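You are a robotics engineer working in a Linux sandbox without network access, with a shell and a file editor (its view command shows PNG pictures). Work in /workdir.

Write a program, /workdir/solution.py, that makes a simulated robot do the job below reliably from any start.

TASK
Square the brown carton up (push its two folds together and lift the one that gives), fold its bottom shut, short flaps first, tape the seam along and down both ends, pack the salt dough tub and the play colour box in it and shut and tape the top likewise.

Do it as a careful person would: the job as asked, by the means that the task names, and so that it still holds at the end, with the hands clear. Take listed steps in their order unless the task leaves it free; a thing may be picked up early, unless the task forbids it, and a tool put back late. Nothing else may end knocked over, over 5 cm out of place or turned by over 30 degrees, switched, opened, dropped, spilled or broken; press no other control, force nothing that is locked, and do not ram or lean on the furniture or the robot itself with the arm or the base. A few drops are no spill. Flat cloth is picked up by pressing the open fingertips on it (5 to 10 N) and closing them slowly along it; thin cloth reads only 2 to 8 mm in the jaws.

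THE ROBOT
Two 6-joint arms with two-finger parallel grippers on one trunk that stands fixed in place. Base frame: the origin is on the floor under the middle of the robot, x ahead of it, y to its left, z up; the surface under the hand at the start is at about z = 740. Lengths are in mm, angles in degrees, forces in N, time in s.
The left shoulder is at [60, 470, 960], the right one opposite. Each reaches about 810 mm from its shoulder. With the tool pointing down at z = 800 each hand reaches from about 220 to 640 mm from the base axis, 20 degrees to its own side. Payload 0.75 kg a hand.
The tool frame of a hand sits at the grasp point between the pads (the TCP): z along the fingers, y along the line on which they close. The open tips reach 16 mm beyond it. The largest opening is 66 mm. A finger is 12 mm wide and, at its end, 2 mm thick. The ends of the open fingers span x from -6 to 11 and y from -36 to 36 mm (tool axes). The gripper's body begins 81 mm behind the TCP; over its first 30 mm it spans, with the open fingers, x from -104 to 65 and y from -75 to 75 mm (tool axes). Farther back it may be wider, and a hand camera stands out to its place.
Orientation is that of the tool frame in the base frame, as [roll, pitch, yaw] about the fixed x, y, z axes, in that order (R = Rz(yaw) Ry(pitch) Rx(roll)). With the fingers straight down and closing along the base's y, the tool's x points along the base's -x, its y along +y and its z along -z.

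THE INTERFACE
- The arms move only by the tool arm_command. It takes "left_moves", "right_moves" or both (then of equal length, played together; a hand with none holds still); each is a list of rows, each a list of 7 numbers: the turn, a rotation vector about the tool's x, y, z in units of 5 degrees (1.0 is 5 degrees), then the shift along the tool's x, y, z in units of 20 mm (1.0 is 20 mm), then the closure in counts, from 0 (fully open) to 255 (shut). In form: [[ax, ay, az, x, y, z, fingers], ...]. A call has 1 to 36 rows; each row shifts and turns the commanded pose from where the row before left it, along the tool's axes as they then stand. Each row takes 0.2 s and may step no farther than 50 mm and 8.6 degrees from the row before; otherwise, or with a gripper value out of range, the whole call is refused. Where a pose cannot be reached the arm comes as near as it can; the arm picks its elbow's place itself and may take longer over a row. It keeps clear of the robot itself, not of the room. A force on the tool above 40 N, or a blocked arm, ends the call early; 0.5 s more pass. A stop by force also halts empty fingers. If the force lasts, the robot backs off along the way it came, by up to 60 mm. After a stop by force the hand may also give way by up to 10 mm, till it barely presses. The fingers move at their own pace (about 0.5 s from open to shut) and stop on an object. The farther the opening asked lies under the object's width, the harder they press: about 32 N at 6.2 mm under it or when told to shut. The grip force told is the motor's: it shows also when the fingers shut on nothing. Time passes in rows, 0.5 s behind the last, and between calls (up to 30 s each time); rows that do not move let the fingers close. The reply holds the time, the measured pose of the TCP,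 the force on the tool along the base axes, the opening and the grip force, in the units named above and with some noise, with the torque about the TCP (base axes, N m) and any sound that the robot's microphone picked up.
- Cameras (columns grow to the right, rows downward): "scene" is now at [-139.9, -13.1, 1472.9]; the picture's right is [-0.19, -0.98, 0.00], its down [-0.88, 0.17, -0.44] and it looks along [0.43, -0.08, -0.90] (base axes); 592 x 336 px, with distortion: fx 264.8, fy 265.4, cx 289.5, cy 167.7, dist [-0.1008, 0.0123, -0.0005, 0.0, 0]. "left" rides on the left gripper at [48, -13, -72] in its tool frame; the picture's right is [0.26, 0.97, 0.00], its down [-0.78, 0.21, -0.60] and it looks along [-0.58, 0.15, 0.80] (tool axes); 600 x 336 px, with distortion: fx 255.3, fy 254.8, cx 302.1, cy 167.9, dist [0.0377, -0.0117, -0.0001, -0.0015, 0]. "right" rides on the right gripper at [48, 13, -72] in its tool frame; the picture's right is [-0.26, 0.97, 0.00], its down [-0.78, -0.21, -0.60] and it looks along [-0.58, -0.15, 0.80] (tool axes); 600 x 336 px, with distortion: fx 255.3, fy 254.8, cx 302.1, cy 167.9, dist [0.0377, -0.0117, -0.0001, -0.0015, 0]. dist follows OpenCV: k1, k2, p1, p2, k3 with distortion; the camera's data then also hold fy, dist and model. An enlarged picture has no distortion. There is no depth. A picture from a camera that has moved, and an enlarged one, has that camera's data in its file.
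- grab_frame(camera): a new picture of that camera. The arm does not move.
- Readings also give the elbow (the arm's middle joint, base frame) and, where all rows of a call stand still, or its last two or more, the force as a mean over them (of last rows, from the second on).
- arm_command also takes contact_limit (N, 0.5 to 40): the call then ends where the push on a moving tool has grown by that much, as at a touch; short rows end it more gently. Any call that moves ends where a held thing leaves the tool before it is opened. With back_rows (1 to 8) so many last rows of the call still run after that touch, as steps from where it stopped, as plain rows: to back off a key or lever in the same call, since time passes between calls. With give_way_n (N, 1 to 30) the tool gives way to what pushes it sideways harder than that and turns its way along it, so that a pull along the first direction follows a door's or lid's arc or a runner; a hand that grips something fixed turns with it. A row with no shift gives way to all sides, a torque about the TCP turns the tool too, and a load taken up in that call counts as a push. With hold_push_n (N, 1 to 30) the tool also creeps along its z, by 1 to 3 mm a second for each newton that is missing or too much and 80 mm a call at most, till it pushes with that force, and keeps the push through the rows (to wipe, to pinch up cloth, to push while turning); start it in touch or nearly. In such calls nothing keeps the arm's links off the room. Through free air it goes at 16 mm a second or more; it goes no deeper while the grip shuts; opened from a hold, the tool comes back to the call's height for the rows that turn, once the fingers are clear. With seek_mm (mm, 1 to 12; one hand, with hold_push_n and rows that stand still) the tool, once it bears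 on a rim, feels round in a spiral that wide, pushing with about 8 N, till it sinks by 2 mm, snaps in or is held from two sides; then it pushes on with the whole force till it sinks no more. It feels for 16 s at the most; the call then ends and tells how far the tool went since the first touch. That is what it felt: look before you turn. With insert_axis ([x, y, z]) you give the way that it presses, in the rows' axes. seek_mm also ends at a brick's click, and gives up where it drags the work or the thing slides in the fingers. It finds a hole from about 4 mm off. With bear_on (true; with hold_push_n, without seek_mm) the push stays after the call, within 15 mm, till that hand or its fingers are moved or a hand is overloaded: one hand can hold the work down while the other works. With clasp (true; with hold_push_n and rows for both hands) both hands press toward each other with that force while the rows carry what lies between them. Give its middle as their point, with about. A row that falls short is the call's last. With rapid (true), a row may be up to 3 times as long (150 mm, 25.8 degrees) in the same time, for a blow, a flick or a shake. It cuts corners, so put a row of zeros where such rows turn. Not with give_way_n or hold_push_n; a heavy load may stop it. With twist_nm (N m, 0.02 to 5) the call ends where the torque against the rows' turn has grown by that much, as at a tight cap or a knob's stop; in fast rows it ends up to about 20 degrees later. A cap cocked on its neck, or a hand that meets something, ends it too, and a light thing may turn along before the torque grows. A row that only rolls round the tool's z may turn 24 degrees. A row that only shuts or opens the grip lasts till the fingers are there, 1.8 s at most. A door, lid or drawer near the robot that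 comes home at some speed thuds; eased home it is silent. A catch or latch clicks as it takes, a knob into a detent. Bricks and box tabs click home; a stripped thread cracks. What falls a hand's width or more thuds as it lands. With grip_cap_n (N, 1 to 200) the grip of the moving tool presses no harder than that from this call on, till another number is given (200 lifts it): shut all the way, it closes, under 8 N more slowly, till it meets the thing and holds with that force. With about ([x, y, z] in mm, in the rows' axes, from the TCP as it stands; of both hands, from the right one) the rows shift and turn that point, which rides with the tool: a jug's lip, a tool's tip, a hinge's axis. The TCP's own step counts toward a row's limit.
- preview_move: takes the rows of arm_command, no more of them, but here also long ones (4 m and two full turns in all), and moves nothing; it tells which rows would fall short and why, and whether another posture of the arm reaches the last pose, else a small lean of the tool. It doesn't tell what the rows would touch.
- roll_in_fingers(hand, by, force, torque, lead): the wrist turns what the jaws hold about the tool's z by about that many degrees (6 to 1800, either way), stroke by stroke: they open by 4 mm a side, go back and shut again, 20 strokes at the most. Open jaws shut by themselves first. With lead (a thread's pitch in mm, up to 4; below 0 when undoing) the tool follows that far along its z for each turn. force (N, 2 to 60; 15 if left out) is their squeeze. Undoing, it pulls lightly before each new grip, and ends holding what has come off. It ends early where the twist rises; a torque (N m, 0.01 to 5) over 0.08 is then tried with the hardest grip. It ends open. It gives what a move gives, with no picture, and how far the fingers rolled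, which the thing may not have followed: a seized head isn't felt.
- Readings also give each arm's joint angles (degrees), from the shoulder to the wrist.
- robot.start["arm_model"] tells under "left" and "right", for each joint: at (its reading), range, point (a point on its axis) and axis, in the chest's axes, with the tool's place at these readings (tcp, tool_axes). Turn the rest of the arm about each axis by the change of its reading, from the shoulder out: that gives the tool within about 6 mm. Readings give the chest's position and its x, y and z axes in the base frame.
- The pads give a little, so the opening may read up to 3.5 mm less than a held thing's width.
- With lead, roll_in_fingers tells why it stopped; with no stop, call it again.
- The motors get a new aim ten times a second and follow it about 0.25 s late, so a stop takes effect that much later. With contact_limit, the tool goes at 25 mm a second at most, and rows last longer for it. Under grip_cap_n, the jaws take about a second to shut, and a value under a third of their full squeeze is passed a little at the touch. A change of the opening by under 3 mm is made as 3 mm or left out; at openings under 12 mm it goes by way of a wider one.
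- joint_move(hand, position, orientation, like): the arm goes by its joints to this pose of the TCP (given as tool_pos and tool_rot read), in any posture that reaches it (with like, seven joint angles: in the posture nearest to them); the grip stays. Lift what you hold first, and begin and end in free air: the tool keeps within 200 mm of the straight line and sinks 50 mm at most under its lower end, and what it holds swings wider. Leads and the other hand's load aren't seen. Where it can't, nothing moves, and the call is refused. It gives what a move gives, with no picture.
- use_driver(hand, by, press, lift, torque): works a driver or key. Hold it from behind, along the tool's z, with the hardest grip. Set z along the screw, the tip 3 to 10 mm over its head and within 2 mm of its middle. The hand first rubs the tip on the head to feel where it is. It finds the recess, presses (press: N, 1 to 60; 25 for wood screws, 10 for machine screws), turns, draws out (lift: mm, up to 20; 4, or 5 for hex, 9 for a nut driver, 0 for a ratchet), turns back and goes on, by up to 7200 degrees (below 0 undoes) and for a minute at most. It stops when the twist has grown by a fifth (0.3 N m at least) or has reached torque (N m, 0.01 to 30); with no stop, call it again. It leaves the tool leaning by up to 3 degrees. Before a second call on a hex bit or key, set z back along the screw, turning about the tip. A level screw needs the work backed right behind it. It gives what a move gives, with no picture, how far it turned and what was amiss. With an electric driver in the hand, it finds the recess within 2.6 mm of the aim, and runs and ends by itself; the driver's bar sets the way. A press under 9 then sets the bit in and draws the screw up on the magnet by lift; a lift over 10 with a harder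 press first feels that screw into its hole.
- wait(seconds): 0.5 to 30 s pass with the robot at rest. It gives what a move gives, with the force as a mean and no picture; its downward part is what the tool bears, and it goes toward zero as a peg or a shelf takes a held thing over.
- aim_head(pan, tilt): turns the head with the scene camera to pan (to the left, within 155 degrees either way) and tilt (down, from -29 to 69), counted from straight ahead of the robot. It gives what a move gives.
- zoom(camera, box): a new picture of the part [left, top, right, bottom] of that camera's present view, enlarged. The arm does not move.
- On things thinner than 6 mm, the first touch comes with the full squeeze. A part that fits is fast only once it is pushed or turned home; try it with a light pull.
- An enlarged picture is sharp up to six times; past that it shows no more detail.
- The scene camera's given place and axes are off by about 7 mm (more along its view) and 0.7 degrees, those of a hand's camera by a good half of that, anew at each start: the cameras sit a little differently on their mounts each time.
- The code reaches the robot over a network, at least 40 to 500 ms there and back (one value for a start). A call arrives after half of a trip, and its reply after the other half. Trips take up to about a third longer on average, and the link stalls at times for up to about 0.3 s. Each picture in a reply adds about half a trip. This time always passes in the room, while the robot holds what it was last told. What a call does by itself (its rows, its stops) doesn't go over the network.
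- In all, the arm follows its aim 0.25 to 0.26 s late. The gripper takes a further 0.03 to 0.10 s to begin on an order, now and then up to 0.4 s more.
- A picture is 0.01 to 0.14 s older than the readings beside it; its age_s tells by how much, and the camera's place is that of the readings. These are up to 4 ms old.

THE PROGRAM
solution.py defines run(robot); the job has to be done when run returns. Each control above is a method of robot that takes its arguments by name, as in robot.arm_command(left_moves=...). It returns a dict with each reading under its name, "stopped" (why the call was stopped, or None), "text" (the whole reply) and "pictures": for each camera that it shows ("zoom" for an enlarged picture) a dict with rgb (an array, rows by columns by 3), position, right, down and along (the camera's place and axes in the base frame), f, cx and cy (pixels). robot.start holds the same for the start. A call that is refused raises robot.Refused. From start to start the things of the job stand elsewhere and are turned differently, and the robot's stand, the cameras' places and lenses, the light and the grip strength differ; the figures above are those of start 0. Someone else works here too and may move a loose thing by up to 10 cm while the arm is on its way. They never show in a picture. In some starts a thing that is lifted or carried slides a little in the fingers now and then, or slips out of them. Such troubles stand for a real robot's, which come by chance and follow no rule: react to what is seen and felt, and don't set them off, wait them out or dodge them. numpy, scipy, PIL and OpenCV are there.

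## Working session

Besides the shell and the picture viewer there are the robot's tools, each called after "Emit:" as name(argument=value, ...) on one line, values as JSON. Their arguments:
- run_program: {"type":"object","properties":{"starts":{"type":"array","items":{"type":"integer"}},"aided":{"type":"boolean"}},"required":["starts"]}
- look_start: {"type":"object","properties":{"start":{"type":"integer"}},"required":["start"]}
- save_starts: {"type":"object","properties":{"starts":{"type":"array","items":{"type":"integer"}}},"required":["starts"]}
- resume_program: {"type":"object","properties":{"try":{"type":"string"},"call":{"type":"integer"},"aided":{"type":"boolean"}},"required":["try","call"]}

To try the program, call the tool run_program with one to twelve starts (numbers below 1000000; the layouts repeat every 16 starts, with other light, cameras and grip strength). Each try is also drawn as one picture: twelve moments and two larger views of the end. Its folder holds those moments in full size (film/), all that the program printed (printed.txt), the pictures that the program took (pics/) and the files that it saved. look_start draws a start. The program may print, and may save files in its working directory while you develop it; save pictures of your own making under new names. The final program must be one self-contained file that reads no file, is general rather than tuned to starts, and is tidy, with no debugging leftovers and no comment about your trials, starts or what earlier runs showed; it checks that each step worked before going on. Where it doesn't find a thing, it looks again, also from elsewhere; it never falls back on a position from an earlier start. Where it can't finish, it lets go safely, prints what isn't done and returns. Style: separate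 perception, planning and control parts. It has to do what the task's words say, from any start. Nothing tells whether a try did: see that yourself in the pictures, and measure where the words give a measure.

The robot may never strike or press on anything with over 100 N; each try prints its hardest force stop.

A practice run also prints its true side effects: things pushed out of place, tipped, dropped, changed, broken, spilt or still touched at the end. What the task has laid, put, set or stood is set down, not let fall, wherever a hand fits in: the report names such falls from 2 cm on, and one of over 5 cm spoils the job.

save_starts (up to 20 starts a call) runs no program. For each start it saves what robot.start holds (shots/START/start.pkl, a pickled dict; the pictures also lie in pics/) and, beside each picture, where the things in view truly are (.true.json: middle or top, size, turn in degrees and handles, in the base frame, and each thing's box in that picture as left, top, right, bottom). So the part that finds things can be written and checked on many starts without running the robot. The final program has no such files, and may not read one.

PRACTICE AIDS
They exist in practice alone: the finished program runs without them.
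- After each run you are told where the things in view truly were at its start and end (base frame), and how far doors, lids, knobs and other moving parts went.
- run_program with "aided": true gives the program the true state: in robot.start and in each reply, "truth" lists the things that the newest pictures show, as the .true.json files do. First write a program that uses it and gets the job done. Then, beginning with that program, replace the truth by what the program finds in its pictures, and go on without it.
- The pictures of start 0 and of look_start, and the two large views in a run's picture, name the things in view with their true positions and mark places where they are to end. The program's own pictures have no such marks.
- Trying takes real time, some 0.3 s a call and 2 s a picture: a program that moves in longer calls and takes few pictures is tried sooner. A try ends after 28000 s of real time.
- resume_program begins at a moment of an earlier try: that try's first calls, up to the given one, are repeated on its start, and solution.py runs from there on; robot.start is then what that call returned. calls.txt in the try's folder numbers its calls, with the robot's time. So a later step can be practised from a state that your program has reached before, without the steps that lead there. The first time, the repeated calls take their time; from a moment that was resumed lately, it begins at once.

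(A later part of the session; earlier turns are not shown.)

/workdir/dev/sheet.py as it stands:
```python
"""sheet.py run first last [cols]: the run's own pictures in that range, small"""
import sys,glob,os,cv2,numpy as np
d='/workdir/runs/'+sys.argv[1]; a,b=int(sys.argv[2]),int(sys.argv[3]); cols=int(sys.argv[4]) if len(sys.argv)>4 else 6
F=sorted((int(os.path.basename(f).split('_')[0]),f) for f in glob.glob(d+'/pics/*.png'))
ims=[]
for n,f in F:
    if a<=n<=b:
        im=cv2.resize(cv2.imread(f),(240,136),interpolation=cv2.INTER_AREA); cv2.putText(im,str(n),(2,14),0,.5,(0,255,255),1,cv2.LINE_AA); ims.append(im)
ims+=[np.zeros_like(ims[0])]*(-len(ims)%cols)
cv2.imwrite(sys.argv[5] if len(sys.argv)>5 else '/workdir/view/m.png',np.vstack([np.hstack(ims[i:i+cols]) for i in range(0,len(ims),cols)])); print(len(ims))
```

View /workdir/view/sa.png

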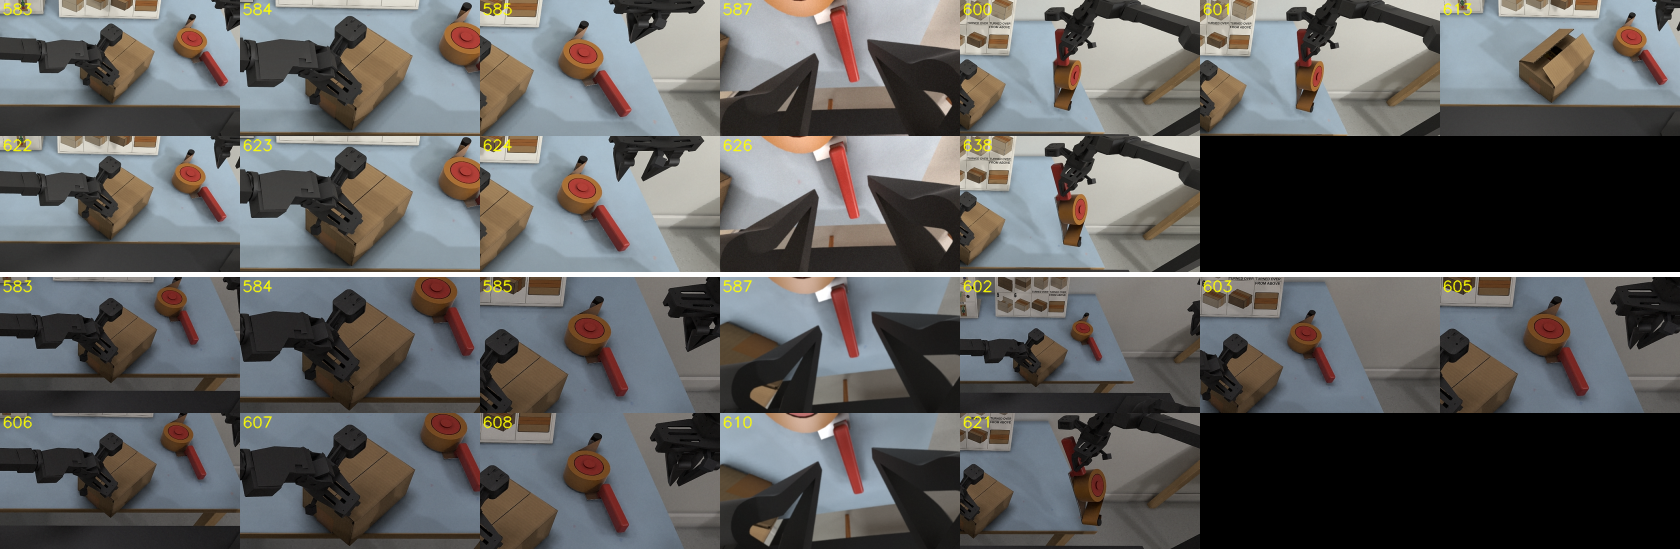

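View /workdir/view/sb.png

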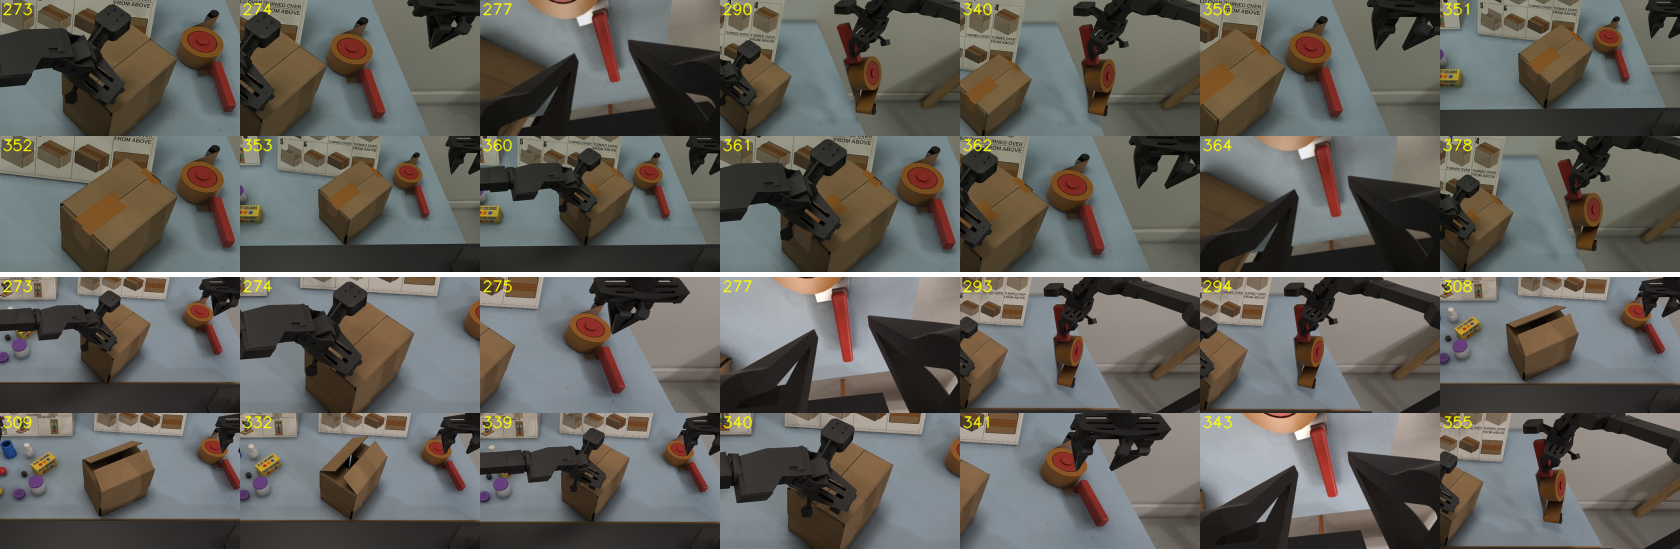

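View /workdir/view/sc.png

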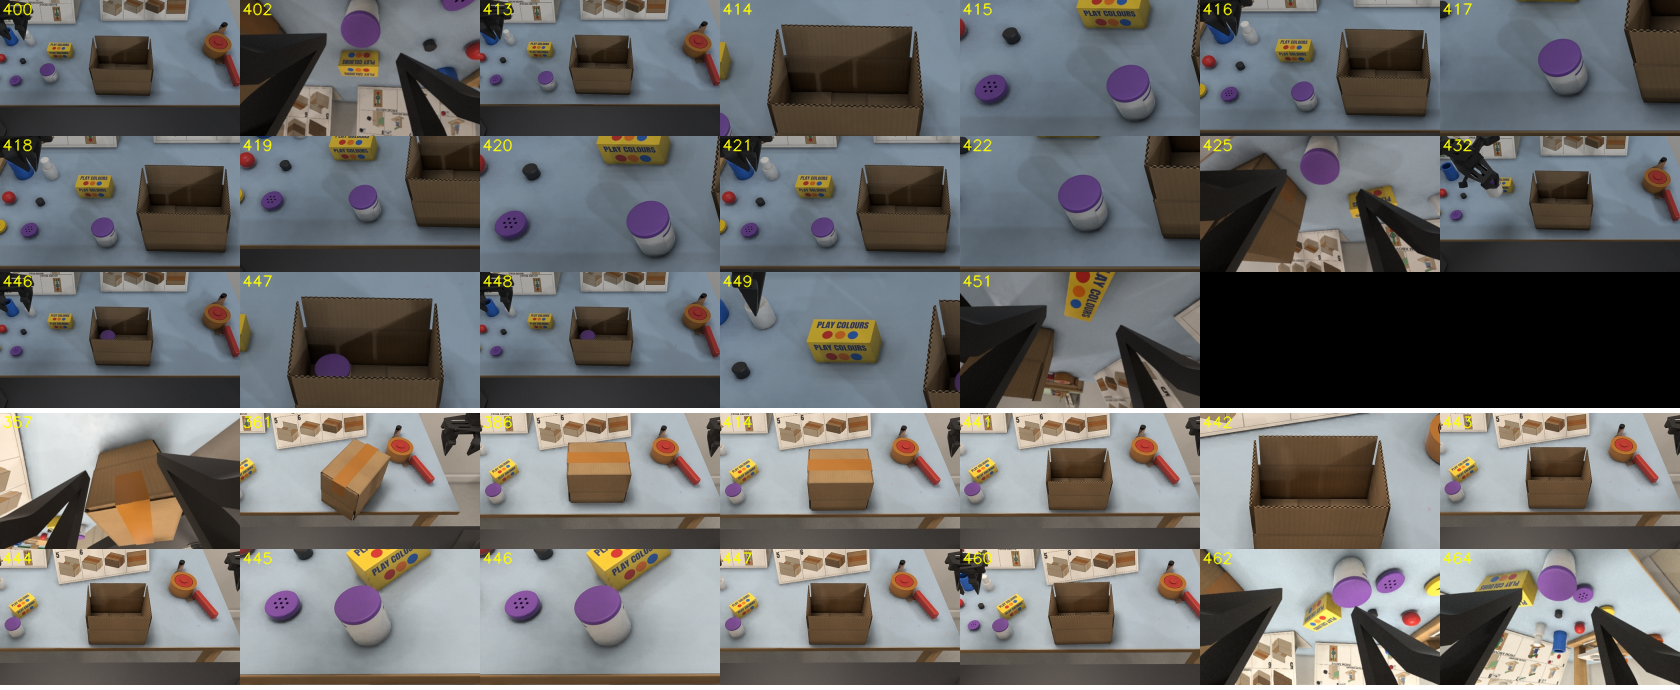

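```bash
cd /workdir && grep -n "def take_gun" src/h_job.py; awk '/def take_gun/,/def flip|def turn_over/' src/h_job.py | head -260
```

```text
604:    def take_gun(self):
    def take_gun(self):
        """Grip the gun's handle, let the gun swing down about it on its toe, and bring it upright."""
        rig, arm = self.rig, self.right
        place = self.grip_gun()
        self.gun_home, self.hold, grip = self.gun_home or place, None, self.taken[arm][1]
        rig.grip(arm, SHUT, grip_cap_n=12)
        arm.load = Load(0.6 * GUN_WEIGHT)
        rig.move({arm: [gun_raised(grip, angle) for angle in np.linspace(0, GUN_HANG, 6)[1:]]}, step=15)
        rig.settle(arm)
        rig.grip(arm, SHUT, grip_cap_n=200)
        self.show_gun()

    def show_gun(self):
        """Bring the gun before the head, and see how it hangs in the fingers."""
        rig, arm, shown = self.rig, self.right, gun_shown(self.carton)
        high = lambda pose: pose + (self.carton.p[2] + 280 - pose(TIP)[2]) * Z
        arm.push, arm.trim, arm.load = np.zeros(3), np.zeros(6), Load(GUN_WEIGHT)
        if self.hold is None:
            rig.move({arm: [arm.aim + 20 * Z, gun_lifted(arm.aim)]}, step=15)
            rig.move({arm: gun_turning(arm.aim, shown)}, spin=8)
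            self.hold = gun_hold(GUN_HANG + 4)
        elif np.linalg.norm(arm.aim.p - shown.p) > 30:
            rig.move({arm: [high(arm.aim), high(shown + vec(-40, 90, 0)), shown]}, step=20, spin=5)
        self.check_hold(arm, GUN)
        self.hold = self.eyes.gun_hold(arm.pose, self.hold) or self.hold
        arm.load = Load(GUN_WEIGHT, self.hold.inverse()(GUN_CENTRE), self.hold.inverse()(ROLLER))

    def return_gun(self):
        """Set the gun on its toe where it belongs, and let it down on its side."""
        rig, arm = self.rig, self.right
        self.show_gun()
        grip, hold = gun_grip(self.gun_home, arm.zero), self.hold
        hang = np.degrees(np.arctan2(hold.R[0, 2], -hold.R[2, 2]))
        lowered = lambda angle: gun_raised(grip, angle, hold(TIP))
        rig.move({arm: gun_turning(arm.aim, gun_lifted(lowered(hang)))}, spin=8)
        rig.move({arm: [lowered(hang) + 30 * Z, lowered(hang - 2)]}, step=12)
        arm.load = Load(0.6 * GUN_WEIGHT)
        rig.move({arm: lowered(hang - 6)}, step=8, grip_cap_n=12)
        rig.move({arm: [lowered(angle) for angle in np.linspace(hang - 6, 4, 5)[1:]]}, step=12)
        arm.load = Load()
        rig.move({arm: lowered(0)}, step=4)
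        self.let_go(arm, 50)
        self.rest(arm)

    def tidy_gun(self):
        """Put the gun back, and see that it lies where it belongs."""
        def attempt(count):
            if self.right not in self.taken:
                if close_to(self.find_gun(), self.gun_home, 18 + 5 * count, 9 + 3 * count):
                    return True
                self.take_gun()
            self.return_gun()
        self.persist(attempt, 6, 'the tape gun is not back in its place')

    def roll(self, along, height, lean, forward=0.0, down=0.0, step=6):
        """Take the gun's roller to a place at the seam, pressing forward and down. Gives where it seems to be."""
        left, right, carton = self.left, self.right, self.felt(self.right)
        right.push = carton.R @ vec(forward, 0, -down)
        paths = {right: taping_gun(carton, along, height, lean) * self.hold}
        if left.push.any():
            left.push, paths[left] = carton.R @ vec(-0.6 * forward, 0, left.push[2]), left.aim
        self.rig.move(paths, step=step, spin=4)
        return (carton.inverse() * right.pose * self.hold.inverse())(ROLLER)

    def catch_tape(self):
        """Press the tape's end on the far wall and roll it up toward the edge.

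        Gives where the wall seems to be under a light and under a firm push, which the gun yields to."""
        rig, roll = self.rig, self.roll
        for lean, force in ((-18, 7), (-24, 8), (-18, 10)):
            roll(-WALL - 15, -5, lean, step=10)
            rig.settle(self.right)
            light = roll(-WALL, -5, lean, 4)[0]
            firm = min(roll(light, -2, lean, force)[0], -WALL + 8)
            rig.heard = ''
            firm = roll(firm, 30, -18, force)[0]
            if 'rip' in rig.heard.split('snap')[-1]:
                rig.heard = ''
                return light, firm
            roll(-WALL - 15, 30, -18)
        raise Stopped('the tape does not catch on the wall')

    def tape_far_edge(self, light, firm):
        """Roll the tape up the far wall and over its edge. Gives the height at which the roller seems to run on top."""
        roll, onto = self.roll, light + 30
        edge = next((height for height in range(41, 80, 4) if roll(firm - 2, height, -18, 6)[0] > firm + 4), 80)
        roll(light + 4, edge + 10, -12, 3)
        for height in range(edge + 12, 100, 5):
            if roll(onto, height, -4, 1)[0] > onto - 9:
                break
        top = roll(onto, max(edge - 2, LID + 4), 2, 0.5, 4)[2]
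        top = roll(onto, top, 8, 1, 12)[2]
        if not LID - 9 < top < LID + 28:
            raise Stopped('the roller does not get on top')
        return top

    def roll_on_top(self, along, top, lean, force):
        """Roll on along the seam. Gives the height at which the roller seems to run; None beyond the near edge."""
        reached, aside, height = self.roll(along, top, lean, 2 if lean < 20 else 1, force)
        if reached > 95 and height < top - 5:
            return None
        if abs(aside) > 22 or abs(height - top) > 14:
            raise Stopped('the roller has left the seam')
        return height if lean < 30 else top

    def make_way(self):
        """Take the left hand off the seam, and hold the carton down beside it."""
        rig, left, carton = self.rig, self.left, self.carton
        holder, left.push = side_holder(self.felt(left)), np.zeros(3)
        rig.move({left: left.aim + carton.R @ vec(20, -10, 45)})
        left.closure = SHUT
        rig.move({left: [holder + carton.R @ vec(35, -30, 40), holder + 12 * Z]})
        rig.settle(left)
        for force in (8, 22):
            left.push = -force * Z
            rig.move({left: holder}, step=5)

    def tape_seam(self, wall, top):
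        """Roll the tape along the seam and round the near edge. Gives the height at which the roller seemed to run."""
        for along in (-55, -30):
            top = self.roll_on_top(along, top, 8, 12)
        self.make_way()
        for way, lean, force in ((122, 8, 12), (162, 14, 13), (193, 26, 13), (191, 44, 9), (191, 58, 8),
                                 (201, 58, 9), (210, 58, 9), (219, 58, 8), (228, 58, 7)):
            height = self.roll_on_top(wall + way, top, lean, force)
            if height is None:
                break
            top = height
        return top

    def tape_near_end(self, top):
        """Roll the tape down the near wall from just under its edge. True if the tape has not torn till there.

        The gun swings down in the fingers as it is pressed on this wall, so the hand rises meanwhile."""
        roll = self.roll
        for landing in (top - 19, top - 25, top - 31):
            roll(WALL + 4, landing, 60)
            self.rig.settle(self.right)
            wall = roll(WALL - 2, landing + 2, 60, -3)[0]
            for rise in (8, 12):
                wall = roll(wall - 2, landing + rise, 60, -6)[0] if wall > WALL - 27 else wall
            if wall > WALL - 27 and roll(wall, top - 31, 60, -6)[2] < top - 19:
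                break
            roll(WALL + 8, top, 60)
        else:
            raise Stopped('the roller does not get on the near wall')
        whole = 'snap' not in self.rig.heard
        roll(wall, top - 50, 60, -6)
        return whole

    def lay_tape(self):
        """Roll the tape up the far end, along the seam and down the near end, and cut it. True if it is whole."""
        rig, left = self.rig, self.left
        light, firm = self.catch_tape()
        whole = self.tape_near_end(self.tape_seam(light, self.tape_far_edge(light, firm)))
        for along, height, lean in ((WALL + 8, 10, 58), (150, 25, 48), (160, 90, 30)):
            self.roll(along, height, lean)
        left.push = np.zeros(3)
        rig.move({left: [left.aim + 25 * Z, left.aim + self.carton.R @ vec(40, -130, 80)]})
        self.rest(left)
        return whole

    def ready_gun(self, lower):
        """Hold the flaps shut with the left hand, and bring the gun before the far end with the right one."""
        def attempt(count):
            if self.gun_fell:
                self.find_gun()
            if not self.left.push.any():
                self.hold_flaps(lower)
            self.carton = self.eyes.shut_carton(self.carton, lower)
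            self.take_gun()
            if taping_shortfall(self.carton, self.hold) > 8 + 5 * count:
                return self.back_off(*self.arms)
            self.roll(-190, 30, 0, step=15)
            return True
        self.persist(attempt, 6, 'the tape gun does not stay in the hand', self.right)

    def taped(self):
        """Whether tape shows along the seam and down both ends."""
        if not self.eyes.seam_taped(self.carton):
            return False
        poses = {arm: end_viewpoint(self.carton, arm.hand) for arm in self.arms}
        self.left.closure = self.right.closure = OPEN
        self.rig.travel({arm: pose + 60 * Z for arm, pose in poses.items()})
        self.rig.move(poses)
        shows = all(self.eyes.end_taped(self.carton, hand) for hand in HANDS)
        self.rest(*self.arms)
        return shows

    def tape(self, lower):
        """Tape the shut flaps, and again if the tape has torn or does not show."""
        def attempt(_):
            self.ready_gun(lower)
            whole = self.lay_tape()
            self.tidy_gun()
            self.carton = self.eyes.shut_carton(self.carton, lower)
            return whole and self.taped()
        self.persist(attempt, 6, 'the tape does not hold')

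    # ---- moving the carton between both hands

    def clasp(self, clasp, share=0.0, out=0.0, rise=0.0, drift=None, **options):
        """Take both hands to their places in a clasp, pressing toward each other with a share of its force."""
        paths = {}
        for arm in self.arms:
            arm.push = -SIDE[arm.hand] * share * clasp.force * clasp.middle.R[:, 0]
            paths[arm] = clasp.pose(arm.hand, out) + (self.floor[arm] + rise) * Z + (drift[arm] if drift else 0)
        self.rig.move(paths, **options)

    def spread(self, clasp):
        """How much farther apart than they are aimed the clasping hands stand."""
        left, right = (arm.point() - arm.aim(TIP) for arm in self.arms)
        return (left - right) @ clasp.middle.R[:, 0]

    def carry(self, route):
        """Take the carton along a route of clasps, making up for how the arms trail; stop if it gets away."""
        arms, clasp = self.arms, route[0]
        self.left.closure = self.right.closure = closure(clasp.opening)
        self.rig.travel({arm: clasp.pose(arm.hand, 35) + 120 * Z for arm in arms})
        self.clasp(clasp, out=25, rise=20)
        self.clasp(clasp, out=15)
        self.rig.settle(*arms)
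        for share in (0.2, 0.6, 1):
            self.clasp(clasp, share, step=4)
        drift = {arm: np.zeros(3) for arm in arms}
        for clasp in route[1:] if abs(self.spread(clasp)) < 14 else ():
            self.clasp(clasp, 1, drift=drift, step=10, spin=5, ease=False)
            if self.spread(clasp) < -16:
                break
            apart = clasp.middle.R[:, 0] * self.spread(clasp) / 2
            for arm in arms:
                drift[arm] = 0.4 * drift[arm] - 0.6 * (arm.point() - arm.aim(TIP) - SIDE[arm.hand] * apart)
        self.clasp(clasp, 0.3, drift=drift)
        self.clasp(clasp, out=18, rise=5, drift=drift, step=5)
        self.clasp(clasp, out=35, rise=TABLE + 210 - clasp.middle.p[2])
        self.rest(*arms)

    def see_carton(self, upper, lower, *elsewhere):
        """Find the standing carton again, where it was or at other places where it may be."""
        for place in (*elsewhere, self.carton):
            seen = self.eyes.carton(place, upper, lower)
            if seen is not None:
                self.carton = seen
                return seen
        raise Failed('the carton is not to be seen standing')

    def bring(self, station, upper, lower, leeway=0.0):
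        """Bring the standing carton to a station: by a flap if its top is open, else between both hands."""
        def attempt(count):
            carton, slack = self.see_carton(upper, lower, *[station][:count]), leeway + min(12 + 6 * count, 30)
            if close_to(carton, station, slack, slack / 2):
                return True
            if upper == SHUT_END:
                return self.carry(shifting_route(carton, station))
            hand, side = dragging_hand(carton, upper[0], station)
            arm = self.rig.arms[hand]
            self.drag(arm, side, upper[0], station)
            self.rig.settle(arm, within=3)
            self.leave_flap(arm, side, upper[0])
            self.rest(arm)
```

```bash
cd /workdir && python3 dev/sheet.py 174_start1027 273 395 7 view/s1.png; for d in runs/174_start* runs/177_start*; do echo -n "$(basename $d | cut -c10-): "; ls $d/pics/*.png | sed 's/.*\///; s/.png//' | sort -n | awk -F_ '{n=$1+0} n>150 && $2=="right" && n!=last+1 {r=n; next} n>150 && $2=="left" {last=n; if(r){printf "%d ", n-r; r=0}}'; echo -n " | "; done; echo; cmp solution.py runs/177_start1047/solution.py && cmp solution.py bak/solution_174.py && echo "final file in place"
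```

```text
21
1024: 78 79  | 1025: 81 84  | 1026: 82 79  | 1027: 116 78  | 1028: 80 76  | 1029: 79 77  | 1030: 75 81  | 1031: 76 76  | 1032: 80 79  | 1033: 79 77  | 1034: 80 98  | 1035: 79 77  | 1036: 84 77  | 1037: 79 79  | 1038: 81 78  | 1039: 79 76  | 1040: 82 78  | 1041: 81 79  | 1042: 82 74  | 1043: 78 83  | 1044: 91 76  | 1045: 88 89  | 1046: 81 78  | 1047: 80 76  | 
final file in place
```

View /workdir/view/s1.png

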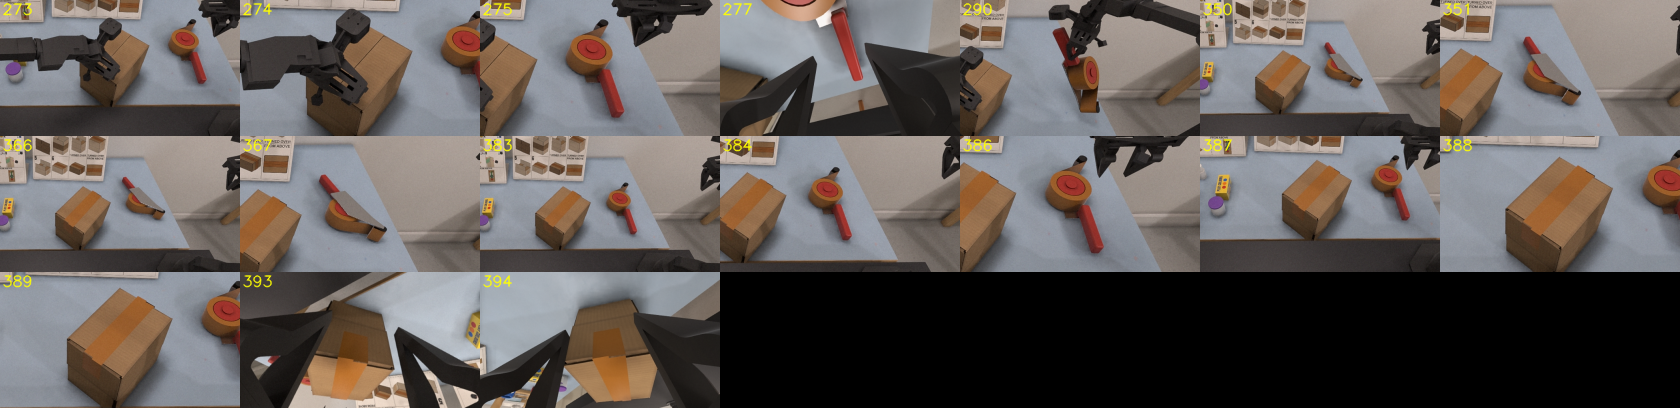

